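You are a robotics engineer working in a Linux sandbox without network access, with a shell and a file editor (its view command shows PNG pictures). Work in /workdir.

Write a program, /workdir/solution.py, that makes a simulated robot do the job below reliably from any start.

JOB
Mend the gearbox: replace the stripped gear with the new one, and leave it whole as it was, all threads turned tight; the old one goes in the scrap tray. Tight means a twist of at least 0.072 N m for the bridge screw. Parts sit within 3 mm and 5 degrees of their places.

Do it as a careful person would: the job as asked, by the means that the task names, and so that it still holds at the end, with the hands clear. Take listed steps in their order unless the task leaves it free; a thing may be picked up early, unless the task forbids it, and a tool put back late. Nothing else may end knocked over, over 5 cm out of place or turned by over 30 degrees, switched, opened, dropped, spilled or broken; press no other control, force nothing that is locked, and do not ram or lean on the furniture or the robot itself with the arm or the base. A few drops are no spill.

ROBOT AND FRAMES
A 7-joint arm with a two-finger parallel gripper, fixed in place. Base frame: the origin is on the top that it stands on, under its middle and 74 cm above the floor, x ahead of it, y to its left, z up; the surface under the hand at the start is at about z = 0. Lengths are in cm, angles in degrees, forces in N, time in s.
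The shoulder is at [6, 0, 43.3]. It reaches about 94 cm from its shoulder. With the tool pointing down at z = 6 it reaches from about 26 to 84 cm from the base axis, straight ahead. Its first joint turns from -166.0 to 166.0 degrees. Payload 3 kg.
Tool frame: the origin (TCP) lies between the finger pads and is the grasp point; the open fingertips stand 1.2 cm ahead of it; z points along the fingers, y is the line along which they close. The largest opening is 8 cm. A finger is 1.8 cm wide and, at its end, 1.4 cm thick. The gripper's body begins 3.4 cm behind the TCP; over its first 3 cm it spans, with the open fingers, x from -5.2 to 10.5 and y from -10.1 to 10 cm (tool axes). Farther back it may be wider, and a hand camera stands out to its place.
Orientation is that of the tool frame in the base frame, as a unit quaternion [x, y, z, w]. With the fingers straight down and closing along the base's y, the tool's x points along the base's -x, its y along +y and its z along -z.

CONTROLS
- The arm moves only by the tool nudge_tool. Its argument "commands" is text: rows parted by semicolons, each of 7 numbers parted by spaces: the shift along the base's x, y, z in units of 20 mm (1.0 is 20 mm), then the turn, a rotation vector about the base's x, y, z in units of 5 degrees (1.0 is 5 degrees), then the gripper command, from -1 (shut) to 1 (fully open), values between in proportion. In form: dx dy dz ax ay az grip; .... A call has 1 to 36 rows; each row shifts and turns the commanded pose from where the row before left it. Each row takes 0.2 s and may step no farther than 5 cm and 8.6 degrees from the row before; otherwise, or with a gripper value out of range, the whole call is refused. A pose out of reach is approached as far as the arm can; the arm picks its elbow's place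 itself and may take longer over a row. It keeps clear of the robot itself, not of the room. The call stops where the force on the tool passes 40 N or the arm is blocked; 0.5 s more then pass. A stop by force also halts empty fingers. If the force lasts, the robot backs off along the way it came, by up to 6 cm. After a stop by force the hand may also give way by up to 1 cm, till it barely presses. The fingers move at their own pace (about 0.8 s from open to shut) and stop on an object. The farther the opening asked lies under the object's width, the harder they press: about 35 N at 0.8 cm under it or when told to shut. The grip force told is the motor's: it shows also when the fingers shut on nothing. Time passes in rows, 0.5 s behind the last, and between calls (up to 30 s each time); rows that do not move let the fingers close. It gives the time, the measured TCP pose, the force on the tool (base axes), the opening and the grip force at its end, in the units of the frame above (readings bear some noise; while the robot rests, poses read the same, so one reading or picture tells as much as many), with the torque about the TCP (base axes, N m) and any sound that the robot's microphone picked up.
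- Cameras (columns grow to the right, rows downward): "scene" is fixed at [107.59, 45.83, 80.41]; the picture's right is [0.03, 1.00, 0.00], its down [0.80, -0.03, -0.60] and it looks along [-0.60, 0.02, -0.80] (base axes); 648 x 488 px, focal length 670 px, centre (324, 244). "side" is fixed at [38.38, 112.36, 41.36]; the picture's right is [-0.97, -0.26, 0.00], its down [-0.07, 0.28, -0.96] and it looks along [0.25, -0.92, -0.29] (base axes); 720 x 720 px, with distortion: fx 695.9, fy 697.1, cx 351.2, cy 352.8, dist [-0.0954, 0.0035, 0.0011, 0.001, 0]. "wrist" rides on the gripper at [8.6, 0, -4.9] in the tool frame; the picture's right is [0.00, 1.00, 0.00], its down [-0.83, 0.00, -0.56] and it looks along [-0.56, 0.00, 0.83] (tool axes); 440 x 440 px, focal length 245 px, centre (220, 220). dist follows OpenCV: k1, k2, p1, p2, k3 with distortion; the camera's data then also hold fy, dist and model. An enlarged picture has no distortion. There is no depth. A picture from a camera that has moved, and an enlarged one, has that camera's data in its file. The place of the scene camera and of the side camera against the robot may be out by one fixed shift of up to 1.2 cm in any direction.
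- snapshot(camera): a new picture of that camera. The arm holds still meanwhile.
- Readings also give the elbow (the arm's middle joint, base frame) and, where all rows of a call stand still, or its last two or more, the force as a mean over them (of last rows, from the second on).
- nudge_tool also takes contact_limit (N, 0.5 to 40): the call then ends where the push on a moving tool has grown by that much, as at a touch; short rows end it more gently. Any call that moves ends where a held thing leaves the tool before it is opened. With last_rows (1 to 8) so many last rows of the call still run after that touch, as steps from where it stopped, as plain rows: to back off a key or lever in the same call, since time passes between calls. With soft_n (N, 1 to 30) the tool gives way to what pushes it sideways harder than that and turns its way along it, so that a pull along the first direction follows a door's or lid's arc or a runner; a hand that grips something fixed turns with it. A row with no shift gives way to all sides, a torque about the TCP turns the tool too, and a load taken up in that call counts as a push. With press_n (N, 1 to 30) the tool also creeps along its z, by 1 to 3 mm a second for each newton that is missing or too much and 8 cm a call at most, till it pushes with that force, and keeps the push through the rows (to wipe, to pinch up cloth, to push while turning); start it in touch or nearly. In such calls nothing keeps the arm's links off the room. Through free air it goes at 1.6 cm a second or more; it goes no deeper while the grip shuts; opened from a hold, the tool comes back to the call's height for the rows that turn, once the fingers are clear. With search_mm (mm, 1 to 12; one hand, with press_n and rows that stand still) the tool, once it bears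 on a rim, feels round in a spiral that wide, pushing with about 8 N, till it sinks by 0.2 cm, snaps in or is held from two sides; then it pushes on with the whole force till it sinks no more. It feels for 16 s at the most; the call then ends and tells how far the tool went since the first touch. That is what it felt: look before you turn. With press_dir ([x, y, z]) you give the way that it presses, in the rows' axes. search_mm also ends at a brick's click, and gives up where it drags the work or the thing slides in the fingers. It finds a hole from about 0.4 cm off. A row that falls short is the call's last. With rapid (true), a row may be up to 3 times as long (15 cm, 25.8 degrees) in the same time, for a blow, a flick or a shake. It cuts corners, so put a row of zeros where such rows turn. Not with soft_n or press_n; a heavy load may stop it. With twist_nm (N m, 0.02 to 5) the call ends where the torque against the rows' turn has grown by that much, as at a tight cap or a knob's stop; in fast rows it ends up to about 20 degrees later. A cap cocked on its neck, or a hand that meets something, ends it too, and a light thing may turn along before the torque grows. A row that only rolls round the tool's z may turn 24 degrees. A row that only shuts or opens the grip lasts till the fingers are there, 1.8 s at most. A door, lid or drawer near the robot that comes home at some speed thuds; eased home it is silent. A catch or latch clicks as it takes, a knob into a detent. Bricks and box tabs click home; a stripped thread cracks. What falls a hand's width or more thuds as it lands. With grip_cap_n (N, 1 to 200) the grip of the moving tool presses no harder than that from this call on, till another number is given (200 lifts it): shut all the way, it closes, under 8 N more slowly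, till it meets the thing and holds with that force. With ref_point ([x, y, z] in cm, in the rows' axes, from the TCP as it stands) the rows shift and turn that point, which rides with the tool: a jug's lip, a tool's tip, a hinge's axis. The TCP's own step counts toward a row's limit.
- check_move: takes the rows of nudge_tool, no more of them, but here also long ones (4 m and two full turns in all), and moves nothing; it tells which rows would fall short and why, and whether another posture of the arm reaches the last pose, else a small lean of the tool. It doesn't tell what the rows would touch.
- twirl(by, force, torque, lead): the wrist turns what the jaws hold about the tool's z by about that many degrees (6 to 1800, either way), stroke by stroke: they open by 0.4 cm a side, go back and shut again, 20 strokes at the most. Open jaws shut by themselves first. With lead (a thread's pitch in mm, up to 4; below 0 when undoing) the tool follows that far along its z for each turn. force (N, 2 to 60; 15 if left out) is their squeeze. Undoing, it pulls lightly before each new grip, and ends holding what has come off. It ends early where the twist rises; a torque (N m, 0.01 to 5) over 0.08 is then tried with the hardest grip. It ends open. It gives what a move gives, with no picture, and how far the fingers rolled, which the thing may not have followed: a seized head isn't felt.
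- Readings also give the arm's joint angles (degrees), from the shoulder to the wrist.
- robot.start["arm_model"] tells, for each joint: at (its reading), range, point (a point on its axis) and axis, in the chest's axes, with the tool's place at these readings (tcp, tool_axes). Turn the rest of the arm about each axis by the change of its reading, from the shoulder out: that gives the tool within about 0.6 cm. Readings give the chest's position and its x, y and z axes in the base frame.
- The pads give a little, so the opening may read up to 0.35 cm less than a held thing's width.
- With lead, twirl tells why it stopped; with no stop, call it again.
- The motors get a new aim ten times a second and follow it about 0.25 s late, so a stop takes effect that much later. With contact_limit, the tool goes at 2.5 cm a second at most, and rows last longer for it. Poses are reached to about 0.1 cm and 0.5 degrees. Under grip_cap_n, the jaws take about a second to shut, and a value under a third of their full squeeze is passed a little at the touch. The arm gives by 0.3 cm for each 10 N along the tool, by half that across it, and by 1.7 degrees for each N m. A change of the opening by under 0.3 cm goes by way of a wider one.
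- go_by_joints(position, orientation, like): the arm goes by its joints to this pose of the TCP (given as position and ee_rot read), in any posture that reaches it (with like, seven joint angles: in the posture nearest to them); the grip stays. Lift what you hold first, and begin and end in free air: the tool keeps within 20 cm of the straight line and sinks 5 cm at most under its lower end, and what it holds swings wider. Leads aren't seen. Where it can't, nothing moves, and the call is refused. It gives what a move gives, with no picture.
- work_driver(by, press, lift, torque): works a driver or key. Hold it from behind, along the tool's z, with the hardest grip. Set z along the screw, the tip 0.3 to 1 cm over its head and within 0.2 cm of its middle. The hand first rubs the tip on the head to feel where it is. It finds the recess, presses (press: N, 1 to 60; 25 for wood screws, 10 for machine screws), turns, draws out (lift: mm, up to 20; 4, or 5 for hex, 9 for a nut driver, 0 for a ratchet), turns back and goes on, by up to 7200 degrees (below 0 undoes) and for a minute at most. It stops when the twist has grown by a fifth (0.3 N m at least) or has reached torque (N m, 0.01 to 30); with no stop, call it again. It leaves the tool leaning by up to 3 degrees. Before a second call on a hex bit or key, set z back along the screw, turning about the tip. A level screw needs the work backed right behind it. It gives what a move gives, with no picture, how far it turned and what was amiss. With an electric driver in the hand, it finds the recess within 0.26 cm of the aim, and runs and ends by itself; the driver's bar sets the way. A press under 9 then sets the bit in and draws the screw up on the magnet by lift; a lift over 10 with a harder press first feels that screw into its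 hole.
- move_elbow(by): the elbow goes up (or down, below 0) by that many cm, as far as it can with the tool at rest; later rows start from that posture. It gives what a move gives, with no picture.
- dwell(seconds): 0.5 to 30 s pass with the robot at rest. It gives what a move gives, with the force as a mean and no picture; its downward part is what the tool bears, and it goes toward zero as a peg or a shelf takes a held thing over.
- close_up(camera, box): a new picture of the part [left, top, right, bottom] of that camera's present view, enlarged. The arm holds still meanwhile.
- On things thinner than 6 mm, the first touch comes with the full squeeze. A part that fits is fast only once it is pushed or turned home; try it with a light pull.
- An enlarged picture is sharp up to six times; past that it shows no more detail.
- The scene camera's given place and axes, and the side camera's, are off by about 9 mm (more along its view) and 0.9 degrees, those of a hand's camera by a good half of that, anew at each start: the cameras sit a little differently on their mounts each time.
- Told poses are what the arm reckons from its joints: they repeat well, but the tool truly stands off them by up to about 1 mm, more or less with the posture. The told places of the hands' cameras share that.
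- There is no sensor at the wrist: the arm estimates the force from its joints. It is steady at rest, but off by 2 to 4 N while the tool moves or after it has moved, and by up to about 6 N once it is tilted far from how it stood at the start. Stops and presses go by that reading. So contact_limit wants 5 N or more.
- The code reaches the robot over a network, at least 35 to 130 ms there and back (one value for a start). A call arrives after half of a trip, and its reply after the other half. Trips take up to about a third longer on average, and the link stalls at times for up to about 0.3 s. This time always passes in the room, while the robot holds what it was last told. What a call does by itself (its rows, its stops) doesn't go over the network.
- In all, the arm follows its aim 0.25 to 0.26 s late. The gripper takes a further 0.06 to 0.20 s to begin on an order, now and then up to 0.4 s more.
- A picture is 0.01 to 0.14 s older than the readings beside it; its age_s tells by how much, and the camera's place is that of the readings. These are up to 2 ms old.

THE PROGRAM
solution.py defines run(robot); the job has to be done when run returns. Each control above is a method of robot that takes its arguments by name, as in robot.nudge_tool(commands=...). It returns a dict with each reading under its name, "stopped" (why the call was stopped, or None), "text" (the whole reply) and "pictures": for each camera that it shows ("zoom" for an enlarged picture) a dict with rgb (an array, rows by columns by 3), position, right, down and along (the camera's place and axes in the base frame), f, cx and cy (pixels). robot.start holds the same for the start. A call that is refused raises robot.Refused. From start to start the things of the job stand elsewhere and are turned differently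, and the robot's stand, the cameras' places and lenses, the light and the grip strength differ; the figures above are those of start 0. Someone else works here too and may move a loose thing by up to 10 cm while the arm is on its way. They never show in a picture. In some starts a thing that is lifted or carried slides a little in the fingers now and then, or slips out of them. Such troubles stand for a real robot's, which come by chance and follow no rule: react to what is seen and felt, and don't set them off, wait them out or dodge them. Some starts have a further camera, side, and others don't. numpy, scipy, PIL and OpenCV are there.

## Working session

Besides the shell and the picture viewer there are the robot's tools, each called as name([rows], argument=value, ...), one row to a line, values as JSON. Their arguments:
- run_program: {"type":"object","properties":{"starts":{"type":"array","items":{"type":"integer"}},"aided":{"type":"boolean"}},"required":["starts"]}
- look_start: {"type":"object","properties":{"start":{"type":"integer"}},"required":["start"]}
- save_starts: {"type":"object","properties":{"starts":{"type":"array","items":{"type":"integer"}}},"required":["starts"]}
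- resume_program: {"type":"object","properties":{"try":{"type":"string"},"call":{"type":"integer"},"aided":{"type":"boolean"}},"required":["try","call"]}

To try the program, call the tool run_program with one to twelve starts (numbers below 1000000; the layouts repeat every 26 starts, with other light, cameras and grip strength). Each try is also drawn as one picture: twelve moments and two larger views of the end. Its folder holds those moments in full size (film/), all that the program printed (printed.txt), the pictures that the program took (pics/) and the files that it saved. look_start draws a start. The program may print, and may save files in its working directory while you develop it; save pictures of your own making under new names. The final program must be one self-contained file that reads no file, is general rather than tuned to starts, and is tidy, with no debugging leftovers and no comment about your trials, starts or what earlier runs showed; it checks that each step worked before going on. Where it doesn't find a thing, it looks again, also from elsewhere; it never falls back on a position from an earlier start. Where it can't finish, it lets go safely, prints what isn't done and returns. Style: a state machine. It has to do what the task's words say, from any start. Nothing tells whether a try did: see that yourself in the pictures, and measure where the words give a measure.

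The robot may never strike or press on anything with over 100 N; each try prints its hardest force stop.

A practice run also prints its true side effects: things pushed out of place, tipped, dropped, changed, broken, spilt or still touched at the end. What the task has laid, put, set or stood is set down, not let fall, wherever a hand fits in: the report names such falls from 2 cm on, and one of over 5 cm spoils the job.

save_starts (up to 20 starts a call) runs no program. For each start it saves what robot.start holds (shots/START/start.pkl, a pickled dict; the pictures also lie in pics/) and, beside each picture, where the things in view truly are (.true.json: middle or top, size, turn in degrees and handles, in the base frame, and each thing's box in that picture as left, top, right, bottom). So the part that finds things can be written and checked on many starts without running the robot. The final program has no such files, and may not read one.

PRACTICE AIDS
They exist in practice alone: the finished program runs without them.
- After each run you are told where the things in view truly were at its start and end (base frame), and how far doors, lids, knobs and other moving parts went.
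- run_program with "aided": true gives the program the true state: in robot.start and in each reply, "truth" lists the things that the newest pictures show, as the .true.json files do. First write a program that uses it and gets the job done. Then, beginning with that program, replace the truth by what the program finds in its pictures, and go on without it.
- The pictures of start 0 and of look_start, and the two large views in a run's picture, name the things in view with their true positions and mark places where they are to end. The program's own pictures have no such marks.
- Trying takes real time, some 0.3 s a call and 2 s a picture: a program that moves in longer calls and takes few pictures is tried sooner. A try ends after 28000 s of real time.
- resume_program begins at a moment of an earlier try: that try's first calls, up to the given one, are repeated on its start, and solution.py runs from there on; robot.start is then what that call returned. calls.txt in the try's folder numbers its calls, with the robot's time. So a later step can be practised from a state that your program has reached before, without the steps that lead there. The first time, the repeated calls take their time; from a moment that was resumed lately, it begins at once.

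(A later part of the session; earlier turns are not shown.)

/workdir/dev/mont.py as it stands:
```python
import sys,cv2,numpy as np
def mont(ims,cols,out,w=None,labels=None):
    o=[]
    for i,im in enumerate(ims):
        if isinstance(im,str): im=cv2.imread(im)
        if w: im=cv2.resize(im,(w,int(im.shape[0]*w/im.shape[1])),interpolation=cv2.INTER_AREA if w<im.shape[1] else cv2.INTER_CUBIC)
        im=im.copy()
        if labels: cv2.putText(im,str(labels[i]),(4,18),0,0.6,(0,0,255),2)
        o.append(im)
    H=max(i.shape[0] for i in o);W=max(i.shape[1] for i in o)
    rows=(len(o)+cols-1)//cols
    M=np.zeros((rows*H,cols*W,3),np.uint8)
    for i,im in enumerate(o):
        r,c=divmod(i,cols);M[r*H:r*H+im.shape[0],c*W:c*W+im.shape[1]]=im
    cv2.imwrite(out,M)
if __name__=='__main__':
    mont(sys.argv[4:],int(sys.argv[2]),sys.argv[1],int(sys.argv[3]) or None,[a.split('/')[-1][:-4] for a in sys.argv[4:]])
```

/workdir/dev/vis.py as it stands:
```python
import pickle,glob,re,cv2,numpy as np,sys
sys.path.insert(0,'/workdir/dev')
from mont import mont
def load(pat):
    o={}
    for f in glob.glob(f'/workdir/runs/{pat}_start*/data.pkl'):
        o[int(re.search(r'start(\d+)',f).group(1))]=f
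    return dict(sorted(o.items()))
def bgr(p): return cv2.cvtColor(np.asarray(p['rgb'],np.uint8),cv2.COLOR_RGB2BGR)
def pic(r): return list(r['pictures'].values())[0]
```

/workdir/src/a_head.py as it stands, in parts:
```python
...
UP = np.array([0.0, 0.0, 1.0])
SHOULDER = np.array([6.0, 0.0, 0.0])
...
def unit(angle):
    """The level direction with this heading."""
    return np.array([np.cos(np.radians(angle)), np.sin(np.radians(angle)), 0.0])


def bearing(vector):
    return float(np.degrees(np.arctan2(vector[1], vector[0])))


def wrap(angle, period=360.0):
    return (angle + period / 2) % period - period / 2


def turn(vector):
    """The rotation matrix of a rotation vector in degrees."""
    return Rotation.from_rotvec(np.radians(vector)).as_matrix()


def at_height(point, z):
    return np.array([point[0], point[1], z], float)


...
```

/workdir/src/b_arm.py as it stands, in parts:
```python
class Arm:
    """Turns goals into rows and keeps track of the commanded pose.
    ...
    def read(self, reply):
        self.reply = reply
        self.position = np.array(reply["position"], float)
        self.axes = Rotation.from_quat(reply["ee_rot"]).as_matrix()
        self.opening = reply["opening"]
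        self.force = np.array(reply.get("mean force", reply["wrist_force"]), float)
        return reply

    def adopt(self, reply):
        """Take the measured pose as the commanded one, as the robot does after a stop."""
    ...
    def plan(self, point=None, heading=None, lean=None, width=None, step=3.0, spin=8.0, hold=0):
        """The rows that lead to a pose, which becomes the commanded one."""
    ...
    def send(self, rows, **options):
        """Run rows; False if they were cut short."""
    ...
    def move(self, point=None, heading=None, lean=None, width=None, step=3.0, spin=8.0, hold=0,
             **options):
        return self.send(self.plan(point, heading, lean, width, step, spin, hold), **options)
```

```bash
cd /workdir; cat > src/c_vision.py <<'E'
# ---------------------------------------------------------------- the parts

BRIDGE_HALF = np.array([9.0, 1.2])     # half its length and width
BRIDGE_THICK = 0.6
BRIDGE_SEAT = 7.4                      # height of the posts
SCREW_SPAN = 7.9                       # from the middle shaft to a screw
SHAFT_SPAN = 3.8                       # from the middle shaft to an outer one
SHAFT_TOP = 8.2
WHEEL_TEETH, WHEEL_RADIUS, WHEEL_THICK = 26, 2.8, 0.8
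PINION_TEETH, PINION_RADIUS, PINION_TOP = 12, 1.4, 2.2


class Pose:
    """A part's place (the middle of its underside) and its axes."""

    def __init__(self, origin, axes):
        self.origin, self.axes = np.array(origin, float), np.array(axes, float)

    @classmethod
    def level(cls, origin, yaw):
        return cls(origin, turn(yaw * UP))

    @property
    def yaw(self):
        return bearing(self.axes[:, 0])

    @property
    def tilt(self):
        return float(np.degrees(np.arccos(np.clip(self.axes[2, 2], -1, 1))))

    def __call__(self, points):
        """Points of the part's own frame in the outer frame."""
        return np.asarray(points, float) @ self.axes.T + self.origin

    def local(self, points):
        return (np.asarray(points, float) - self.origin) @ self.axes

    def __matmul__(self, other):
        return Pose(self(other.origin), self.axes @ other.axes)

    def inverse(self):
        return Pose(-self.origin @ self.axes, self.axes.T)

    def moved(self, shift=(0, 0, 0), spin=(0, 0, 0)):
        """Shifted along and turned about its own axes."""
        return self @ Pose(shift, turn(spin))


# ---------------------------------------------------------------- pictures

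class View:
    """A picture with its camera; mount is the correction of the camera's told pose."""

    def __init__(self, picture, mount=np.zeros(6)):
        self.rgb = cv2.GaussianBlur(np.asarray(picture["rgb"], np.float32), (0, 0), 0.6)
        told = np.column_stack([picture["right"], picture["down"], picture["along"]])
        self.told = Pose(picture["position"], Rotation.from_matrix(told).as_matrix())
        self.focal = picture["f"]
        self.centre = np.array([picture["cx"], picture["cy"]]) - 0.5
        self.correct(mount)

    def correct(self, mount):
        self.camera = self.told.moved(mount[:3], mount[3:])

    def project(self, points):
        local = self.camera.local(points)
        return local[..., :2] / np.maximum(local[..., 2:], 1e-3) * self.focal + self.centre

    def on_plane(self, pixels, z):
        """Where the rays of these pixels meet the level plane at z."""
        flat = (np.asarray(pixels, float) - self.centre) / self.focal
        rays = np.concatenate([flat, np.ones_like(flat[..., :1])], -1) @ self.camera.axes.T
        drop = np.minimum(rays[..., 2:], -1e-3)
        return self.camera.origin + rays * (z - self.camera.origin[2]) / drop

    def shows(self, pixels, margin=1.0):
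        size = np.array(self.rgb.shape[1::-1]) - 1
        return np.all((pixels >= margin) & (pixels <= size - margin), axis=-1)

    def scale(self, point):
        """Pixels per cm at a point."""
        return self.focal / self.camera.local(point)[2]

    def blue(self):
        red, green, blue = np.moveaxis(self.rgb, -1, 0)
        return blue - (red + green) / 2

    def warmth(self):
        """log(red / green) and log(green / blue): colour without brightness."""
        logs = np.log(self.rgb + 6.0)
        return logs[..., 0] - logs[..., 1], logs[..., 1] - logs[..., 2]


def sample(image, pixels):
    return ndimage.map_coordinates(image, [pixels[..., 1], pixels[..., 0]], order=1, mode="nearest")


def blobs(mask, least):
    """The pixels (column, row) of each connected patch of a mask."""
    count, labels, stats, _ = cv2.connectedComponentsWithStats(mask.astype(np.uint8))
    return [np.argwhere(labels == label)[:, ::-1] for label in range(1, count)
            if stats[label, cv2.CC_STAT_AREA] >= least]


def rectangle(points):
    """Middle, heading of the long side, length and width of the least rectangle round points."""
    middle, (length, width), angle = cv2.minAreaRect(points[:, :2].astype(np.float32))
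    if length < width:
        length, width, angle = width, length, angle + 90
    return at_height(middle, 0.0), angle, length, width


# ---------------------------------------------------------------- the bridge

def spot_bridges(view, z):
    """Rough poses of the blue bars that match the bridge lying at z, the best match first."""
    blue = view.blue()
    mask = (blue > 25) & (blue > 0.42 * view.rgb[..., 2])
    mask = cv2.morphologyEx(mask.astype(np.uint8), cv2.MORPH_CLOSE, np.ones((3, 3), np.uint8))
    found = []
    for pixels in blobs(mask, 120):
        points = view.on_plane(pixels, z + BRIDGE_THICK / 2)
        middle, yaw, length, width = rectangle(points)
        misfit = abs(length - 2 * BRIDGE_HALF[0] - 0.3) + 2 * abs(width - 2 * BRIDGE_HALF[1] - 0.4)
        if misfit < 3.0 and np.linalg.norm(middle - SHOULDER) < 95:
            found.append((misfit, Pose.level(at_height(middle, z), yaw)))
    return [pose for _, pose in sorted(found, key=lambda item: item[0])]


def bridge_outline(view, pose, reach):
    """Pair points of the bridge's outline with the blue edges within reach (cm) of them.

    Gives the points (bridge frame), the edges' pixels, their normals and the share that was found.
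    """
    corners = np.array([[x * BRIDGE_HALF[0], y * BRIDGE_HALF[1], z]
                        for x in (-1, 1) for y in (-1, 1) for z in (0.0, BRIDGE_THICK)])
    flat = view.project(pose(corners))
    hull = ConvexHull(flat).vertices
    points, normals = [], []
    for first, second in zip(hull, np.roll(hull, -1)):
        length = np.linalg.norm(corners[second] - corners[first])
        if length > 1.0:
            parts = np.linspace(0.25 / length, 1 - 0.25 / length, 40 if length > 5 else 14)[:, None]
            along = (flat[second] - flat[first]) / np.linalg.norm(flat[second] - flat[first])
            points.append(corners[first] + parts * (corners[second] - corners[first]))
            normals.append(np.tile([along[1], -along[0]], (len(parts), 1)))
    points, normals = np.concatenate(points), np.concatenate(normals)
    pixels = view.project(pose(points))
    span = max(3.0, reach * view.scale(pose.origin))
    offsets = np.arange(-span - 3, span + 3.01, 0.5)
    profiles = sample(view.blue(), pixels[:, None] + offsets[:, None] * normals[:, None])
    drops = profiles[:, :-4] - profiles[:, 4:]
    inner, outer = profiles[:, :-12], profiles[:, 12:]
    real = (inner > 25) & (outer < 0.35 * inner)
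    best = np.argmax(np.where(real, drops[:, 4:-4], -1), axis=1)
    rows = np.arange(len(points))
    near = best[:, None] + 4 + np.arange(-4, 5)
    weights = np.maximum(drops[rows[:, None], near], 1e-3) ** 2
    edges = pixels + normals * ((weights * offsets[near + 2]).sum(1) / weights.sum(1))[:, None]
    good = real[rows, best] & view.shows(edges, 3.0)
    return points[good], edges[good], normals[good], good.mean()


def fit_bridge(views, posed, spreads, reaches=(1.0, 0.4, 0.15, 0.15)):
    """Fit numbers, each within about its spread of zero, so that the bridge posed(numbers)
    matches its outline in all views.  Gives them and the share of the outline that agrees."""
    numbers = np.zeros(len(spreads))
    for reach in reaches:
        pose = posed(numbers)
        pairs = [bridge_outline(view, pose, reach) for view in views]

        def gaps(trial):
            pose = posed(trial)
            return np.concatenate([((view.project(pose(points)) - edges) * normals).sum(1)
                                   for view, (points, edges, normals, _) in zip(views, pairs)])

        numbers = least_squares(lambda trial: np.append(gaps(trial), trial / spreads), numbers,
                                loss="soft_l1" if reach > 0.3 else "cauchy", x_scale=spreads).x
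    final = gaps(numbers)
    agree = np.mean([pair[3] for pair in pairs]) * (np.abs(final) < 1.5).mean() if len(final) else 0.0
    return numbers, agree


def locate_bridge(views, rough):
    """The pose of the bridge lying level near a rough one, or None."""
    def posed(numbers):
        return rough.moved([*numbers[:2], 0.0], numbers[2] * UP)

    numbers, agree = fit_bridge(views, posed, np.array([2.0, 2.0, 10.0]))
    return posed(numbers) if agree > 0.6 else None


def calibrate(views, rough):
    """The camera's mount and the bridge's pose from views all round it, or None."""
    def posed(numbers):
        for view in views:
            view.correct(numbers[3:])
        return rough.moved([*numbers[:2], 0.0], numbers[2] * UP)

    numbers, agree = fit_bridge(views, posed, np.array([2.0, 2.0, 10.0] + [1.0] * 6),
                                reaches=(1.8, 1.0, 0.4, 0.15, 0.15))
    return (numbers[3:], posed(numbers)) if agree > 0.7 else None


E
cat > dev/lib.py <<'E'
import sys,glob; sys.path.insert(0,'/workdir/dev')
from vis import *
for f in sorted(glob.glob('/workdir/src/[a-e]_*.py')): exec(compile(open(f).read(),f,'exec'))
def data():
    L={**load('027'),**load('028'),**load('029')}
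    for s,f in L.items(): yield s,pickle.load(open(f,'rb'))
def truth(r): return {t['name']:t for t in r['truth']}
def exactB(D):
    t=truth(D['start'])['bridge plate']; u=unit(t['yaw']); v=unit(t['yaw']-90); c=np.array(t['centre'])
    return Pose.level(round(c@u)*u+round(c@v)*v+7.4*UP,t['yaw'])
E
cat > dev/t1.py <<'E'
from lib import *
import time
np.set_printoptions(precision=2,suppress=True)
M={}
for s,D in data():
    T=exactB(D); t0=time.time()
    sc=spot_bridges(View(D['start']['pictures']['scene']),7.4)
    sv=View(pic(D['survey'])); c=spot_bridges(sv,7.4)
    views=[View(pic(D['cal%d'%k])) for k in range(4)]+[sv]
    r=calibrate(views,c[0])
    if r is None: print(s,'FAIL'); continue
    m,P=r; M[s]=m
    print(s,'scene',len(sc),(sc[0].origin-T.origin)[:2] if sc else '','survey',len(c),(c[0].origin-T.origin)[:2],'fine mm',T.local(P.origin)[:2]*10,round(wrap(P.yaw-T.yaw,180),2),'mount',m,round(time.time()-t0,1))
pickle.dump(M,open('/workdir/dev/mounts.pkl','wb'))
E
cd dev; python3 t1.py
```

```text
0 scene 1 [1.76 0.77] survey 1 [ 0.57 -0.14] fine mm [-1.41  0.65] 0.26 mount [-0.4   0.04 -0.02 -0.53  0.11  0.  ] 0.1
1 scene 1 [ 0.23 -0.69] survey 1 [ 0.05 -0.11] fine mm [-0.51  0.91] 0.29 mount [ 0.28 -0.06  0.41 -0.04 -0.32 -0.69] 0.1
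2 scene 1 [ 0.56 -1.14] survey 1 [ 0.72 -0.48] fine mm [-1.52 -1.38] -0.03 mount [-0.31  0.02  0.1  -0.04 -0.59  0.3 ] 0.1
3 scene 1 [-0.02  0.39] survey 1 [0.2 0.6] fine mm [ 1.89 -1.57] 0.28 mount [-0.38  0.19  0.35 -0.31  0.67 -0.01] 0.1
4 scene 1 [-2.38  1.23] survey 1 [0.48 0.14] fine mm [0.18 0.13] -0.07 mount [-0.23  0.36 -0.09 -0.15 -0.05  0.31] 0.1
5 scene 1 [-3.66  1.93] survey 1 [ 0.45 -0.13] fine mm [-0.76 -1.63] 0.22 mount [-0.43  0.24 -0.57  0.23  0.18 -0.15] 0.1
6 scene 1 [-0.45 -1.17] survey 1 [0.67 0.38] fine mm [-1.34 -0.21] 0.16 mount [-0.29  0.59 -0.1  -0.24  0.39 -0.12] 0.1
7 scene 1 [-1.32 -0.49] survey 1 [ 0.07 -0.23] fine mm [ 0.3  -1.44] -0.21 mount [-0.21 -0.54  1.41 -0.12 -0.03  0.2 ] 0.1
8 scene 1 [0.42 2.22] survey 1 [-0.77  0.18] fine mm [ 2.1  -0.07] 0.17 mount [ 0.21 -0.75  0.33 -0.27  0.25  0.49] 0.1
9 scene 1 [-1.36  2.71] survey 1 [-0.61  0.14] fine mm [-0.27  1.5 ] -0.05 mount [ 0.52 -0.33 -0.9  -0.29 -0.07  0.69] 0.1
10 scene 1 [-0.27 -2.24] survey 1 [0.29 0.6 ] fine mm [ 1.56 -0.86] 0.29 mount [ 0.13  0.62 -0.68 -0.03  0.08 -0.12] 0.1
11 scene 1 [0.79 0.1 ] survey 1 [0.47 0.15] fine mm [0.98 0.97] 0.16 mount [ 0.01  0.33 -0.33 -0.48 -0.2  -0.41] 0.1
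12 scene 1 [1.83 0.71] survey 1 [-0.26 -0.01] fine mm [ 1.42 -1.84] -0.26 mount [ 0.22 -0.04  1.05  0.74 -0.32  0.34] 0.1
13 scene 1 [ 0.62 -1.47] survey 1 [-0.7  0.1] fine mm [0.92 1.59] -0.13 mount [ 0.21  0.04 -0.03  0.48  0.3   0.37] 0.1
14 scene 1 [ 1.43 -0.52] survey 1 [-0.17 -0.05] fine mm [-1.04  0.95] 0.32 mount [-0.04  0.06 -0.19  0.11  0.39 -0.28] 0.1
15 scene 1 [-1.54 -0.67] survey 1 [ 0.14 -0.39] fine mm [-1.11 -0.42] 0.16 mount [-0.09 -0.34 -0.24  0.01  0.08  0.01] 0.1
16 scene 1 [0.39 2.19] survey 1 [0.1  0.07] fine mm [-1.24 -0.02] -0.12 mount [ 0.43  0.41 -1.77  0.02 -0.28 -0.68] 0.1
17 scene 1 [ 1.36 -0.62] survey 1 [0.38 0.12] fine mm [-1.2   0.73] 0.17 mount [ 0.24  0.32  0.02 -0.19 -0.32 -0.19] 0.1
18 scene 1 [-0.41  0.96] survey 1 [0.49 0.01] fine mm [ 0.33 -0.78] -0.15 mount [-0.41 -0.03 -0.64 -0.67  0.04  0.09] 0.1
19 scene 1 [-1.23 -0.31] survey 1 [ 0.33 -0.25] fine mm [ 0.11 -0.88] 0.31 mount [ 0.14 -0.22  0.1  -0.35 -0.73 -0.07] 0.1
20 scene 2 [-0.47 -1.33] survey 1 [-0.18 -0.01] fine mm [ 0.62 -0.88] 0.08 mount [-0.03  0.02  0.43  0.52  0.    0.49] 0.1
21 scene 1 [ 0.14 -0.09] survey 1 [-0.56  0.27] fine mm [-0.91  1.29] 0.15 mount [ 0.3  -0.16 -1.92 -0.37  0.58  0.03] 0.1
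22 scene 1 [-0.48 -0.99] survey 1 [0.69 0.25] fine mm [-1.02  1.3 ] 0.23 mount [ 0.08  0.71 -0.35 -0.25 -0.09 -0.43] 0.1
23 scene 1 [-1.32 -0.23] survey 1 [0.1 0.4] fine mm [0.93 0.56] -0.44 mount [ 0.37  0.1  -0.   -0.36 -0.14 -0.37] 0.1
24 scene 1 [-1.68  0.04] survey 1 [-0.39 -0.58] fine mm [-2.58  0.98] -0.45 mount [-0.05 -0.4   0.42  0.37  0.19  0.02] 0.1
25 scene 2 [-0.29 -0.94] survey 1 [ 0.08 -0.28] fine mm [ 0.93 -1.42] 0.02 mount [-0.29 -0.04  0.47  0.41  0.07 -1.17] 0.1
```

```bash
cd /workdir/dev; cat > t2.py <<'E'
from lib import *
np.set_printoptions(precision=2,suppress=True,linewidth=200)
M=pickle.load(open('mounts.pkl','rb'))
for s,D in data():
    if s not in (0,3,8,12,21,24): continue
    T=exactB(D)
    views=[View(pic(D['cal%d'%k]),M[s]) for k in range(4)]+[View(pic(D['survey']),M[s])]
    out=[]
    for v in views:
        def posed(n): return T.moved(n[:3],n[3]*UP)
        n,ag=fit_bridge([v],posed,np.array([2,2,2,10.]))
        out.append('%s %.2f %.2f'%(n[:3]*10,n[3],ag))
    print(s,' | '.join(out))
    # mount from the true pose alone
    def posed(n):
        for v in views: v.correct(M[s]+n)
        return T
    n,ag=fit_bridge(views,posed,np.ones(6)); print('   true-pose mount',M[s]+n,round(ag,2))
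E
python3 t2.py; python3 - <<'E'
from lib import *
ims=[]
for s,D in data():
    if s in (0,21): ims+=[bgr(pic(D[k])) for k in ['new','cal0','cal1','cal2','cal3']]
mont(ims,5,'m1.png',380)
E
```

```text
0 [-1.49  0.63  0.1 ] 0.20 0.99 | [-1.36  0.61  0.85] 0.29 1.00 | [-1.51  0.55 -0.35] 0.34 1.00 | [-1.39  0.65  0.33] 0.22 1.00 | [-1.44  0.62  1.18] 0.21 1.00
   true-pose mount [-0.32  0.04  0.21 -0.45 -0.22  0.15] 0.67
3 [ 1.86 -1.48 -0.2 ] 0.19 0.99 | [ 1.82 -1.53  0.09] 0.31 1.00 | [ 1.86 -1.72 -0.14] 0.32 0.99 | [ 2.03 -1.54  0.57] 0.28 1.00 | [ 1.94 -1.47  0.58] 0.28 1.00
   true-pose mount [-0.73 -0.08  0.1  -1.01  1.29  0.51] 0.57
8 [ 2.22 -0.19  0.11] 0.11 1.00 | [2.1  0.01 1.22] 0.22 1.00 | [ 2.21 -0.13 -0.22] 0.18 0.99 | [ 1.9  -0.05  0.53] 0.16 1.00 | [ 2.06 -0.32  0.7 ] 0.13 1.00
   true-pose mount [ 0.11 -0.71  0.12 -0.27  0.58  0.78] 0.84
12 [ 1.37 -1.83 -0.09] -0.29 0.94 | [ 1.42 -1.8   0.16] -0.27 1.00 | [ 1.4  -1.89 -0.04] -0.23 0.96 | [ 1.43 -1.81  0.1 ] -0.27 1.00 | [ 1.39 -1.84  0.24] -0.26 1.00
   true-pose mount [ 0.41 -0.4   0.91 -0.15 -0.38  0.07] 0.59
21 [-0.92  1.3  -0.05] 0.02 1.00 | [-0.79  1.28  0.36] 0.16 1.00 | [-0.92  1.4   0.  ] 0.26 1.00 | [-0.98  1.26  0.44] 0.13 1.00 | [-1.01  1.19  1.11] 0.11 1.00
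   true-pose mount [ 0.59  0.05 -1.84  0.08  0.    0.01] 0.62
24 [-2.6   1.33 -0.54] -0.55 1.00 | [-2.65  0.95 -0.3 ] -0.44 1.00 | [-2.6   0.99  0.08] -0.39 1.00 | [-2.37  0.93  0.65] -0.45 1.00 | [-2.54  1.1   0.25] -0.47 1.00
   true-pose mount [ 0.15 -0.37 -0.02  0.46 -0.3  -0.57] 0.54
```

View /workdir/dev/m1.png

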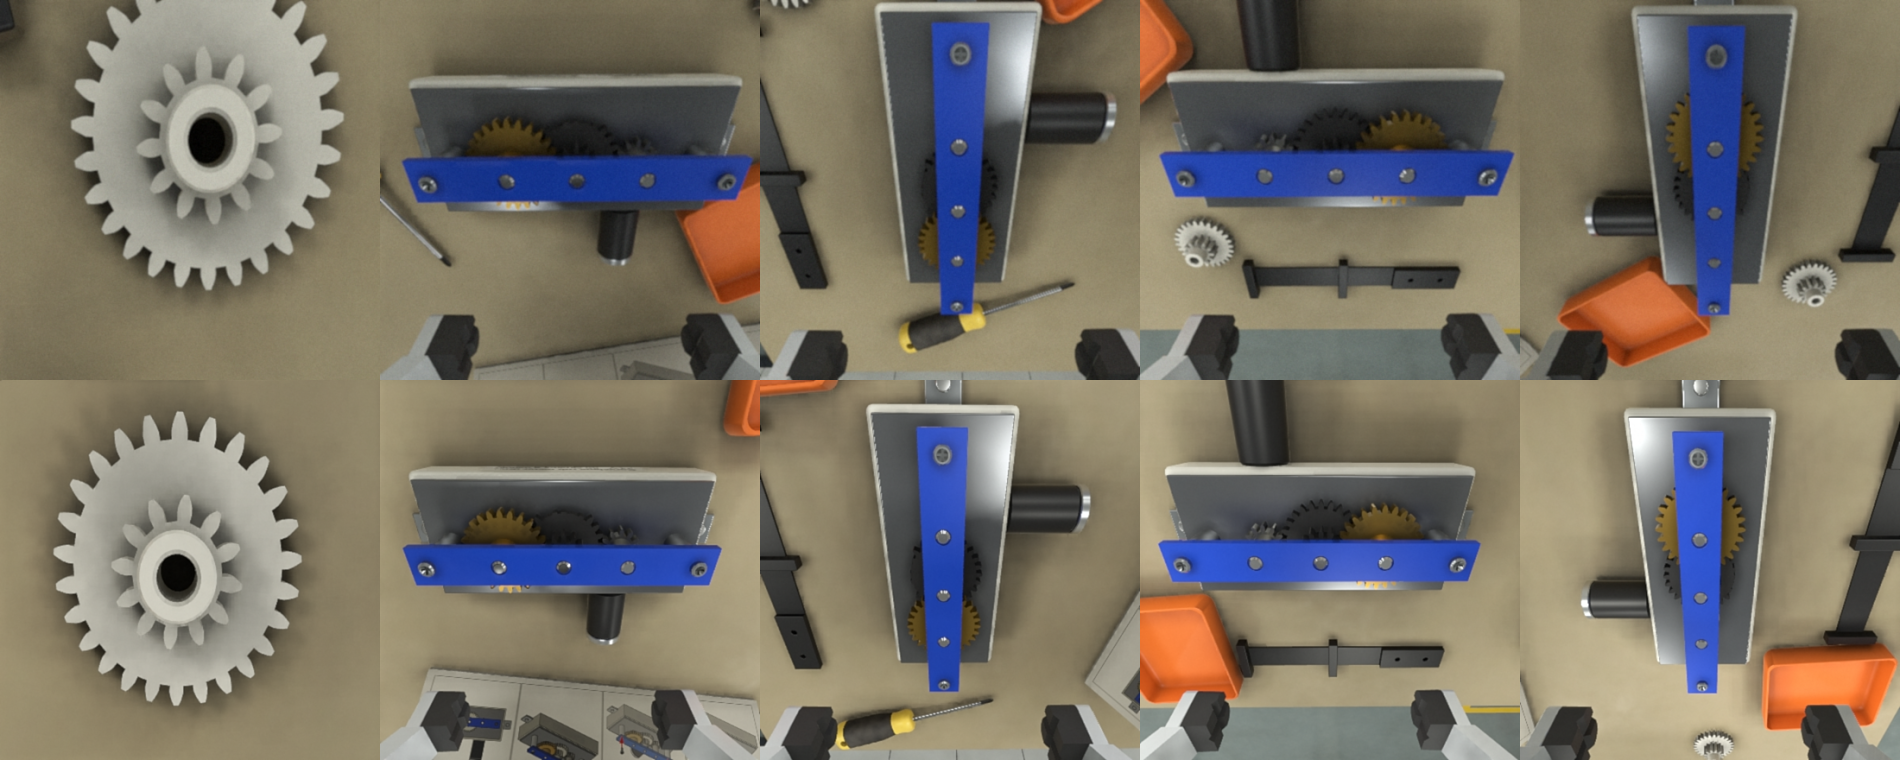

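```bash
cd /workdir; cat src/a_head.py src/b_arm.py src/c_vision.py > solution.py; cat >> solution.py <<'E'
def run(robot):
    np.set_printoptions(precision=2,suppress=True)
    a=Arm(robot)
    T={t['name']:t for t in robot.start['truth']}
    yaw=T['bridge plate']['yaw']; u=unit(yaw); v=unit(yaw-90); c=np.array(T['bridge plate']['centre']); B=round(c@u)*u+round(c@v)*v
    def shot(box=(0,0,440,440)): return View(robot.close_up(camera='wrist',box=list(box))['pictures']['zoom'])
    a.move(at_height(a.aim,max(a.aim[2],38)))
    phi=bearing(B-SHOULDER)
    a.move(B-10.4*unit(phi)+36*UP,phi+360,34*unit(phi),hold=1); views=[shot()]
    for k,(d,z,box) in enumerate([(-3*v,17,(20,0,420,400)),(0*u,18,(60,0,380,320)),(3*v,17,(20,0,420,400)),(0*u,18,(60,0,380,320))]):
        a.move(B+d+z*UP,yaw+270-90*k,(0,0,0),hold=1); views.append(shot(box))
    m,P=calibrate(views,Pose.level(B+7.4*UP,yaw))
    S0=B-7.9*u; S1=at_height(P([-7.9,0,0]),0); uv=np.array([u,v])
    print('seen-true mm',uv@(S1-S0)*10)
    for name,S in (('true',S0),('seen',S1)):
        for h in (135,225,315,405):
            a.move(S+11*UP,h,width=2.0); a.move(S+9.35*UP,step=0.5,hold=3); f0=a.force; p0=a.position
            a.move(width=0,hold=6); print(name,h,'at',uv@(p0-S0)*10,'->',uv@(a.position-S0)*10,'dF',uv@(a.force-f0),round(a.force[2]-f0[2],1),'open',a.opening)
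            a.move(width=2.0,hold=2); a.move(S+11*UP)
E
```

```text
(no output)
```

run_program(starts=[24,12], aided=true)

```text
start 24: the program ran to its end; ended at 104 s after 51 calls; force stops 0; side effects: none; picture: runs/030_start24/film.png
truly, at the start (base frame, cm): steel pinion middle [60.0, 44.7, 5.8], turned 135.0 degrees; new gear middle [79.9, 35.3, 1.6], turned 33.0 degrees; brass gear middle [54.6, 50.1, 6.3], turned 135.0 degrees; bridge plate middle [57.3, 47.4, 7.7], turned 135.0 degrees; bridge screw middle [62.9, 41.8, 7.6], turned 135.0 degrees; bridge screw middle [51.7, 53.0, 7.6], turned 135.0 degrees; stripped gear middle [57.1, 47.2, 5.8], turned 135.0 degrees; scrap top [67.7, 26.0, 0.4], turned 41.0 degrees
truly, at the end (base frame, cm): steel pinion middle [60.0, 44.7, 5.8], turned 135.0 degrees; new gear middle [79.9, 35.3, 1.6], turned 33.0 degrees; brass gear middle [54.6, 50.1, 6.3], turned 135.0 degrees; bridge plate middle [57.3, 47.4, 7.7], turned 135.0 degrees; bridge screw middle [62.9, 41.8, 7.6], turned 135.0 degrees; bridge screw middle [51.7, 53.0, 7.6], turned 135.0 degrees; stripped gear middle [57.1, 47.2, 5.8], turned 135.0 degrees; scrap top [67.7, 26.0, 0.4], turned 41.0 degrees; scrap tray middle [67.7, 26.0, 1.4], turned 41.0 degrees; leaflet middle [40.7, 22.4, 13.3], turned 138.0 degrees; cross screwdriver middle [53.2, 68.1, 1.5], turned -120.0 degrees
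seen-true mm [-2.62 -1.28]
true 135 at [-0.41  2.11] -> [-0.62 -0.08] dF [ 0.71 -6.36] 2.2 open 0.77
true 225 at [-0.84  2.39] -> [-1.05  2.46] dF [-0.88  0.28] -0.1 open 0.78
true 315 at [-0.98  2.53] -> [-0.98 -0.44] dF [ 0.26 -8.73] 1.4 open 0.77
true 405 at [-0.69  2.67] -> [-1.05  2.6 ] dF [-0.91  0.16] -0.2 open 0.78
seen 135 at [-2.6  -0.08] -> [-2.53 -0.3 ] dF [ 0.01 -0.92] 0.0 open 0.78
seen 225 at [-2.75 -0.37] -> [-1.19 -0.37] dF [ 2.16 -0.5 ] 0.0 open 0.78
seen 315 at [-3.31  0.06] -> [-3.24 -0.44] dF [ 0.25 -2.41] 0.1 open 0.78
seen 405 at [-2.89 -0.37] -> [-1.05 -0.08] dF [ 2.55 -0.16] -0.4 open 0.78

start 12: the program ran to its end; ended at 98 s after 51 calls; force stops 0; side effects: none; picture: runs/030_start12/film.png
truly, at the start (base frame, cm): steel pinion middle [56.4, 48.2, 5.8], turned 135.0 degrees; new gear middle [56.6, 59.1, 1.6], turned -32.0 degrees; brass gear middle [51.1, 53.6, 6.3], turned 135.0 degrees; bridge plate middle [53.7, 50.9, 7.7], turned 135.0 degrees; bridge screw middle [59.3, 45.3, 7.6], turned 135.0 degrees; bridge screw middle [48.2, 56.5, 7.6], turned 135.0 degrees; stripped gear middle [53.6, 50.8, 5.8], turned 135.0 degrees; scrap top [70.4, 38.2, 0.4], turned 70.0 degrees; leaflet middle [31.4, 25.5, 13.3], turned 138.0 degrees
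truly, at the end (base frame, cm): steel pinion middle [56.4, 48.2, 5.8], turned 135.0 degrees; new gear middle [56.6, 59.1, 1.6], turned -32.0 degrees; brass gear middle [51.1, 53.6, 6.3], turned 135.0 degrees; bridge plate middle [53.7, 50.9, 7.7], turned 135.0 degrees; bridge screw middle [59.3, 45.3, 7.6], turned 135.0 degrees; bridge screw middle [48.2, 56.5, 7.6], turned 135.0 degrees; stripped gear middle [53.6, 50.8, 5.8], turned 135.0 degrees; scrap top [70.4, 38.2, 0.4], turned 70.0 degrees; scrap tray middle [70.4, 38.2, 1.4], turned 70.0 degrees; cross screwdriver middle [46.6, 68.4, 1.5], turned -132.0 degrees; leaflet middle [31.4, 25.5, 13.3], turned 138.0 degrees
seen-true mm [1.41 1.79]
true 135 at [ 0.22 -1.57] -> [0.5  0.27] dF [0.63 5.23] 0.0 open 0.8
true 225 at [ 0.01 -1.78] -> [ 1.   -1.92] dF [2.11 0.37] 0.0 open 0.78
true 315 at [ 0.36 -1.85] -> [ 0.43 -0.08] dF [0.21 4.86] -1.4 open 0.8
true 405 at [-0.35 -1.43] -> [ 0.78 -1.57] dF [ 1.54 -1.07] 0.8 open 0.78
seen 135 at [2.48 0.41] -> [2.48 0.13] dF [ 0.15 -1.15] 0.3 open 0.8
seen 225 at [2.69 1.05] -> [1.   1.05] dF [-1.82  2.23] 0.1 open 0.8
seen 315 at [2.62 0.84] -> [2.55 0.2 ] dF [-0.04 -2.06] 0.4 open 0.8
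seen 405 at [2.27 0.62] -> [1.14 0.91] dF [-1.75  0.86] 0.7 open 0.8
```

```bash
cd /workdir/dev; cat > t3.py <<'E'
from lib import *
np.set_printoptions(precision=2,suppress=True,linewidth=200)
M=pickle.load(open('mounts.pkl','rb'))
A=[]
for s,D in data():
    T=exactB(D)
    views=[View(pic(D['cal%d'%k]),M[s]) for k in range(4)]+[View(pic(D['survey']),M[s])]
    told=[v.told for v in views]
    def posed(n):
        for v,t in zip(views,told):
            v.told=Pose(t.origin,turn([n[9],n[10],0])@t.axes); v.correct(M[s]+n[3:9])
        return T.moved([n[0],n[1],0],n[2]*UP)
    n,ag=fit_bridge(views,posed,np.array([2,2,10]+[1.]*6+[1,1]))
    S=T.local(posed(n)([-7.9,0,0]))*10
    print(s,'u,v mm',np.array([n[0],-n[1]])*10,'screw',np.array([S[0]+79,-S[1]]),'yaw',round(n[2],2),'tilt',n[9:],'dmount',n[3:9],round(ag,2))
E
python3 t3.py
```

```text
0 u,v mm [-1.36 -0.65] screw [-1.36 -0.28] yaw 0.27 tilt [0.01 0.01] dmount [-0.01 -0.   -0.   -0.01  0.02 -0.  ] 0.99
1 u,v mm [-0.75 -1.41] screw [-0.75 -0.93] yaw 0.35 tilt [-0.17  0.09] dmount [ 0.02  0.04 -0.01  0.14 -0.05 -0.08] 0.97
2 u,v mm [-1.14  1.11] screw [-1.14  1.18] yaw 0.06 tilt [0.02 0.16] dmount [-0.03  0.02  0.01  0.1   0.12 -0.04] 1.0
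3 u,v mm [2.09 1.51] screw [2.1  1.99] yaw 0.34 tilt [0.03 0.06] dmount [-0.02  0.    0.    0.02  0.08 -0.04] 0.99
4 u,v mm [ 0.17 -0.09] screw [ 0.17 -0.2 ] yaw -0.08 tilt [ 0.01 -0.01] dmount [ 0.   -0.   -0.   -0.01 -0.    0.  ] 1.0
5 u,v mm [-0.69  1.  ] screw [-0.69  1.57] yaw 0.41 tilt [-0.14  0.19] dmount [-0.04  0.05 -0.    0.17  0.14 -0.15] 1.0
6 u,v mm [-1.69  0.37] screw [-1.69  0.46] yaw 0.07 tilt [-0.04 -0.12] dmount [ 0.03 -0.01 -0.   -0.04 -0.11  0.06] 0.99
7 u,v mm [0.71 1.6 ] screw [0.71 1.54] yaw -0.04 tilt [0.14 0.06] dmount [-0.04 -0.01  0.   -0.04  0.16 -0.1 ] 0.94
8 u,v mm [ 1.83 -0.56] screw [ 1.83 -0.46] yaw 0.07 tilt [-0.22  0.1 ] dmount [ 0.03  0.05  0.01  0.19 -0.11  0.06] 1.0
9 u,v mm [-0.06 -1.81] screw [-0.06 -1.85] yaw -0.03 tilt [-0.04  0.13] dmount [-0.01  0.03  0.    0.1   0.03 -0.01] 1.0
10 u,v mm [1.26 0.6 ] screw [1.26 0.91] yaw 0.23 tilt [-0.13  0.  ] dmount [ 0.03  0.02  0.    0.07 -0.09  0.02] 1.0
11 u,v mm [ 0.91 -0.96] screw [ 0.91 -0.75] yaw 0.15 tilt [-0.01 -0.02] dmount [ 0.01 -0.   -0.   -0.   -0.02  0.  ] 1.0
12 u,v mm [1.45 1.75] screw [1.45 1.41] yaw -0.25 tilt [-0.02  0.03] dmount [-0.    0.01  0.    0.02  0.01 -0.01] 0.98
13 u,v mm [ 1.17 -1.81] screw [ 1.17 -1.91] yaw -0.07 tilt [-0.    0.12] dmount [-0.02  0.02  0.01  0.08  0.08 -0.03] 1.0
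14 u,v mm [-0.75 -0.56] screw [-0.75 -0.03] yaw 0.38 tilt [ 0.17 -0.04] dmount [-0.03 -0.03 -0.   -0.1   0.1  -0.03] 1.0
15 u,v mm [-0.97  0.45] screw [-0.97  0.72] yaw 0.2 tilt [0.01 0.04] dmount [-0.01 -0.    0.   -0.01  0.04 -0.02] 1.0
16 u,v mm [-1.15 -0.31] screw [-1.15 -0.47] yaw -0.12 tilt [-0.07  0.11] dmount [-0.    0.03  0.01  0.1   0.01  0.  ] 1.0
17 u,v mm [-0.91 -0.85] screw [-0.91 -0.52] yaw 0.24 tilt [0.04 0.1 ] dmount [-0.02  0.01  0.    0.04  0.09 -0.04] 1.0
18 u,v mm [0.33 0.57] screw [0.33 0.35] yaw -0.16 tilt [-0.06  0.05] dmount [ 0.    0.02  0.    0.06 -0.01  0.01] 1.0
19 u,v mm [0.22 0.97] screw [0.22 1.45] yaw 0.35 tilt [0.05 0.  ] dmount [-0.01 -0.01 -0.   -0.02  0.04 -0.02] 1.0
20 u,v mm [0.89 0.95] screw [0.89 1.16] yaw 0.15 tilt [0.08 0.04] dmount [-0.03 -0.    0.    0.    0.09 -0.04] 1.0
21 u,v mm [-0.71 -1.77] screw [-0.71 -1.55] yaw 0.16 tilt [-0.08  0.17] dmount [-0.    0.04  0.01  0.14  0.   -0.01] 1.0
22 u,v mm [-1.21 -1.52] screw [-1.21 -1.28] yaw 0.17 tilt [-0.1   0.01] dmount [ 0.02  0.01  0.    0.05 -0.08  0.04] 1.0
23 u,v mm [ 1.1  -0.75] screw [ 1.1  -1.24] yaw -0.36 tilt [-0.01  0.09] dmount [-0.01  0.02 -0.    0.06  0.05 -0.07] 1.0
24 u,v mm [-2.12 -1.13] screw [-2.12 -1.54] yaw -0.3 tilt [0.06 0.15] dmount [-0.04  0.01  0.    0.05  0.15 -0.11] 1.0
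25 u,v mm [1.18 1.3 ] screw [1.18 1.41] yaw 0.08 tilt [0.03 0.09] dmount [-0.02  0.01  0.    0.04  0.07 -0.04] 1.0
```

```bash
cd /workdir; cat >> src/b_arm.py <<'E'
E
python3 - <<'E'
p='/workdir/src/b_arm.py'; s=open(p).read().rstrip('\n')
s+='''

    def settle(self, point, heading=None, lean=None, **options):
        """Move in free air, then take out what the readings show to be left."""
        point = np.array(point, float)
        arrived = self.move(point, heading, lean, **options)
        heading, lean = self.heading, self.lean
        for _ in range(3):
            if not arrived:
                break
            off_axes = Rotation.from_matrix(self.axes @ self.aim_axes.T).magnitude()
            if np.linalg.norm(self.position - point) < 0.05 and np.degrees(off_axes) < 0.3:
                break
            self.adopt(self.reply)
            arrived = self.move(point, heading, lean)
        return arrived


'''
open(p,'w').write(s)
E
cat src/a_head.py src/b_arm.py src/c_vision.py > solution.py; cat >> solution.py <<'E'
def run(robot):
    np.set_printoptions(precision=2,suppress=True)
    a=Arm(robot)
    T={t['name']:t for t in robot.start['truth']}
    yaw=T['bridge plate']['yaw']; u=unit(yaw); v=unit(yaw-90); c=np.array(T['bridge plate']['centre']); B=round(c@u)*u+round(c@v)*v
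    def screw(S):
        r=robot.close_up(camera='wrist',box=[140,245,300,405])
        t=min([t for t in r['truth'] if t['name']=='bridge screw'],key=lambda t:np.linalg.norm(np.array(t['centre'])[:2]-S[:2])); return t['yaw'],t['tilt'],t['foot_top_z']
    a.move(at_height(a.aim,max(a.aim[2],38))); a.move(B+30*UP,225)
    for sg,spin in ((-1,12),(1,22)):
        S=B+sg*7.9*u; phi=bearing(S-SHOULDER); lo=phi+85; hi=phi+365
        a.settle(S+11*UP,lo+90,width=2.0)
        for h in (lo+90,lo):
            a.move(heading=h,spin=20); a.settle(S+9.33*UP,step=0.5); a.move(width=0,hold=5); d=a.axes[:,1]; S=S+d*((a.position-S)@d); print('pinch',S,a.opening,a.reply['grip_force']); a.move(width=1.8,hold=2)
        z=9.30; a.settle(S+z*UP)
        for k in range(8):
            t0=a.reply['time']
            ok=a.send(a.plan(width=0,hold=4)+a.plan(S+(z+0.0622)*UP,hi,spin=spin)); z+=0.0622
            o=(ok,a.position-S,a.force,a.opening)
            ok=a.send(a.plan(width=1.7,hold=2)+a.plan(heading=lo,spin=22))
            print(k,*o,'back',ok,a.position-S,screw(S),round(a.reply['time']-t0,1))
        a.move(width=0,hold=4); a.move(S+(z+0.3)*UP,step=0.1,hold=2); print('lift',a.position-S,a.force,a.opening,screw(S))
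        a.move(S+(z+0.05)*UP,step=0.1);a.move(width=2,hold=2); print(screw(S)); a.move(S+12*UP)
E
```

```text
(no output)
```

run_program(starts=[3,24], aided=true)

```text
start 3: the program ran to its end; ended at 228 s after 104 calls; force stops 0; side effects: none; picture: runs/031_start3/film.png
truly, at the start (base frame, cm): steel pinion middle [45.8, 37.6, 5.8], turned 135.0 degrees; new gear middle [66.1, 35.8, 1.6], turned -7.0 degrees; brass gear middle [40.4, 43.0, 6.3], turned 135.0 degrees; bridge plate middle [43.1, 40.3, 7.7], turned 135.0 degrees; bridge screw middle [48.7, 34.7, 7.6], turned 135.0 degrees; bridge screw middle [37.5, 45.9, 7.6], turned 135.0 degrees; stripped gear middle [43.0, 40.1, 5.8], turned 135.0 degrees; scrap top [56.1, 20.4, 0.4], turned -3.0 degrees; leaflet middle [24.6, 20.1, 13.3], turned 134.0 degrees; scrap tray middle [56.1, 20.4, 1.4], turned -3.0 degrees; cross screwdriver middle [31.3, 51.3, 1.5], turned -135.0 degrees
truly, at the end (base frame, cm): steel pinion middle [45.8, 37.6, 5.8], turned 135.0 degrees; new gear middle [66.1, 35.8, 1.6], turned -7.0 degrees; brass gear middle [40.4, 43.0, 6.3], turned 135.0 degrees; bridge plate middle [43.1, 40.3, 7.7], turned 135.0 degrees; bridge screw middle [48.7, 34.7, 8.1], turned -159.0 degrees; bridge screw middle [37.5, 45.9, 8.1], turned -151.0 degrees; stripped gear middle [43.0, 40.1, 5.8], turned 135.0 degrees; scrap top [56.1, 20.4, 0.4], turned -3.0 degrees; cross screwdriver middle [31.3, 51.3, 1.5], turned -135.0 degrees; leaflet middle [24.6, 20.1, 13.3], turned 134.0 degrees; scrap tray middle [56.1, 20.4, 1.4], turned -3.0 degrees
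pinch [48.68 34.78  0.  ] 0.76 20.5
pinch [48.64 34.75  0.  ] 0.76 20.1
0 True [0.13 0.06 9.35] [2.4 0.  1.5] 0.79 back True [-0.    0.01  9.28] (56.0, 0, [6.9, 8.5]) 10.7
1 True [0.12 0.02 9.33] [ 3.6 -1.7  1. ] 0.79 back True [0.02 0.07 9.29] (-27.0, 0, [7.0, 8.5]) 11.1
2 True [0.07 0.02 9.34] [ 1.7 -2.6  1.9] 0.79 back True [0.06 0.01 9.27] (-110.0, 0, [7.0, 8.6]) 10.9
3 True [ 0.09 -0.02  9.33] [ 4.3 -1.2  2.9] 0.79 back True [-0.02  0.05  9.27] (170.0, 0, [7.1, 8.6]) 11.0
4 True [0.1  0.01 9.34] [ 1.4 -1.4  0.9] 0.79 back True [0.06 0.02 9.31] (86.0, 0, [7.2, 8.7]) 11.1
5 True [ 0.09 -0.01  9.34] [ 4.4 -2.   0.6] 0.83 back True [ 0.06 -0.01  9.29] (1.0, 0, [7.2, 8.8]) 11.0
6 True [0.09 0.   9.33] [ 2.6 -0.9  0.4] 0.83 back True [0.02 0.04 9.29] (-76.0, 0, [7.3, 8.8]) 11.3
7 True [0.09 0.05 9.31] [ 4.2 -0.8  2. ] 0.79 back True [0.09 0.03 9.3 ] (-159.0, 0, [7.3, 8.9]) 10.9
lift [0.03 0.02 9.55] [-0.43 -1.09 -0.58] 0.79 (-159.0, 0, [7.6, 9.2])
(-159.0, 0, [7.3, 8.9])
pinch [37.49 45.94  0.  ] 0.79 20.3
pinch [37.5  45.95  0.  ] 0.76 20.2
0 True [ 0.04 -0.02  9.4 ] [ 1.1 -1.7  0.7] 0.76 back True [0.   0.01 9.28] (54.0, 0, [6.9, 8.5]) 9.0
1 True [ 0.05 -0.01  9.41] [ 1.9 -1.4 -0.1] 0.79 back True [-0.02  0.03  9.29] (-26.0, 0, [7.0, 8.5]) 8.8
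2 True [0.06 0.   9.38] [ 1.2 -2.2  1.7] 0.79 back True [-0.01  0.03  9.33] (-106.0, 0, [7.0, 8.6]) 9.1
3 True [ 0.03 -0.02  9.38] [ 3.3  0.2 -0.9] 0.79 back True [-0.09  0.05  9.31] (172.0, 0, [7.1, 8.6]) 8.9
4 True [ 0.04 -0.03  9.39] [ 3.3 -0.6  2.1] 0.79 back True [-0.01 -0.01  9.36] (89.0, 0, [7.2, 8.7]) 9.1
5 True [ 0.04 -0.04  9.4 ] [ 2.  -0.6  3.3] 0.79 back True [0.03 0.02 9.35] (9.0, 0, [7.2, 8.8]) 8.9
6 True [ 0.05 -0.02  9.38] [ 2.8 -0.7  1.4] 0.83 back True [ 0.   -0.04  9.32] (-74.0, 0, [7.3, 8.8]) 9.3
7 True [0.03 0.01 9.37] [ 0.8 -1.8  2.3] 0.83 back True [0.02 0.01 9.33] (-151.0, 0, [7.3, 8.9]) 8.9
lift [ 0.01 -0.03  9.58] [ 0.2   0.03 -0.29] 0.79 (-150.0, 0, [7.6, 9.2])
(-151.0, 0, [7.3, 8.9])

start 24: the program ran to its end; ended at 230 s after 106 calls; force stops 0; side effects: none; picture: runs/031_start24/film.png
truly, at the start (base frame, cm): steel pinion middle [60.0, 44.7, 5.8], turned 135.0 degrees; new gear middle [79.9, 35.3, 1.6], turned 33.0 degrees; brass gear middle [54.6, 50.1, 6.3], turned 135.0 degrees; bridge plate middle [57.3, 47.4, 7.7], turned 135.0 degrees; bridge screw middle [62.9, 41.8, 7.6], turned 135.0 degrees; bridge screw middle [51.7, 53.0, 7.6], turned 135.0 degrees; stripped gear middle [57.1, 47.2, 5.8], turned 135.0 degrees; scrap top [67.7, 26.0, 0.4], turned 41.0 degrees
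truly, at the end (base frame, cm): steel pinion middle [60.0, 44.7, 5.8], turned 135.0 degrees; new gear middle [79.9, 35.3, 1.6], turned 33.0 degrees; brass gear middle [54.6, 50.1, 6.3], turned 135.0 degrees; bridge plate middle [57.3, 47.4, 7.7], turned 135.0 degrees; bridge screw middle [62.8, 41.8, 8.1], turned -160.0 degrees; bridge screw middle [51.7, 53.0, 8.1], turned -155.0 degrees; stripped gear middle [57.1, 47.2, 5.8], turned 135.0 degrees; scrap top [67.7, 26.0, 0.4], turned 41.0 degrees; cross screwdriver middle [53.2, 68.1, 1.5], turned -120.0 degrees; leaflet middle [40.7, 22.4, 13.3], turned 138.0 degrees; scrap tray middle [67.7, 26.0, 1.4], turned 41.0 degrees
pinch [62.95 41.64  0.  ] 0.75 31.1
pinch [62.94 41.64  0.  ] 0.75 31.3
0 True [-0.08  0.02  9.32] [-3.   0.3 -1.1] 0.75 back True [-0.01  0.03  9.27] (56.0, 0, [6.9, 8.5]) 10.7
1 True [-0.07  0.04  9.27] [-2.9  0.6 -0.5] 0.77 back True [-0.08  0.03  9.32] (-25.0, 0, [7.0, 8.5]) 11.2
2 True [-0.06  0.05  9.25] [-3.7 -0.4 -0.2] 0.78 back True [0.01 0.06 9.25] (-106.0, 0, [7.0, 8.6]) 11.1
3 True [-0.09  0.05  9.24] [-3.5 -0.5  0.2] 0.78 back True [-0.02  0.04  9.24] (173.0, 0, [7.1, 8.6]) 11.3
4 True [-0.07  0.05  9.24] [-4.2 -0.8 -0.2] 0.78 back True [-0.04 -0.01  9.21] (89.0, 0, [7.2, 8.7]) 10.9
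5 True [-0.11  0.02  9.35] [-2.7 -0.8  2.6] 0.78 back True [0.   0.04 9.25] (11.0, 0, [7.2, 8.8]) 11.4
6 True [-0.04  0.05  9.24] [-3.7 -1.2  0.3] 0.8 back True [0.   0.05 9.27] (-72.0, 0, [7.3, 8.8]) 11.4
7 True [-0.03  0.02  9.25] [-0.8  0.3 -0.2] 0.78 back True [-0.04  0.03  9.28] (-156.0, 0, [7.3, 8.9]) 10.9
lift [-0.04  0.03  9.59] [-0.97  1.05 -0.97] 0.78 (-160.0, 1, [7.7, 9.2])
(-160.0, 0, [7.3, 8.9])
pinch [51.76 52.89 -0.  ] 0.78 31.5
pinch [51.75 52.89 -0.  ] 0.78 31.3
0 True [-0.03  0.01  9.34] [-0.2  1.3 -1.1] 0.78 back True [-0.01  0.    9.35] (54.0, 0, [6.9, 8.5]) 8.9
1 True [-0.04 -0.01  9.36] [-1.1  0.8 -0.9] 0.75 back True [0.03 0.01 9.3 ] (-27.0, 0, [7.0, 8.5]) 8.9
2 True [-0.01 -0.02  9.32] [-0.9  0.2 -1. ] 0.78 back True [0.03 0.04 9.33] (-107.0, 0, [7.0, 8.6]) 8.7
3 True [-0.05 -0.01  9.33] [-0.9  0.4 -0.2] 0.78 back True [-0.06  0.03  9.33] (171.0, 0, [7.1, 8.6]) 8.6
4 True [-0.05 -0.02  9.35] [-1.9 -3.4 -0.4] 0.78 back True [ 0.08 -0.04  9.33] (90.0, 0, [7.2, 8.7]) 9.0
5 True [-0.03  0.01  9.35] [-0.6  0.  -0.1] 0.78 back True [0.02 0.   9.33] (9.0, 0, [7.2, 8.8]) 8.6
6 True [-0.02  0.01  9.36] [-1.8 -1.  -0.8] 0.78 back True [0.04 0.02 9.35] (-72.0, 0, [7.3, 8.8]) 8.9
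7 True [-0.02  0.    9.33] [-1.3  0.6 -0.6] 0.8 back True [0.06 0.   9.33] (-152.0, 0, [7.3, 8.9]) 8.7
lift [0.05 0.03 9.66] [ 0.11  0.34 -0.56] 0.78 (-155.0, 1, [7.7, 9.2])
(-155.0, 0, [7.3, 8.9])
```

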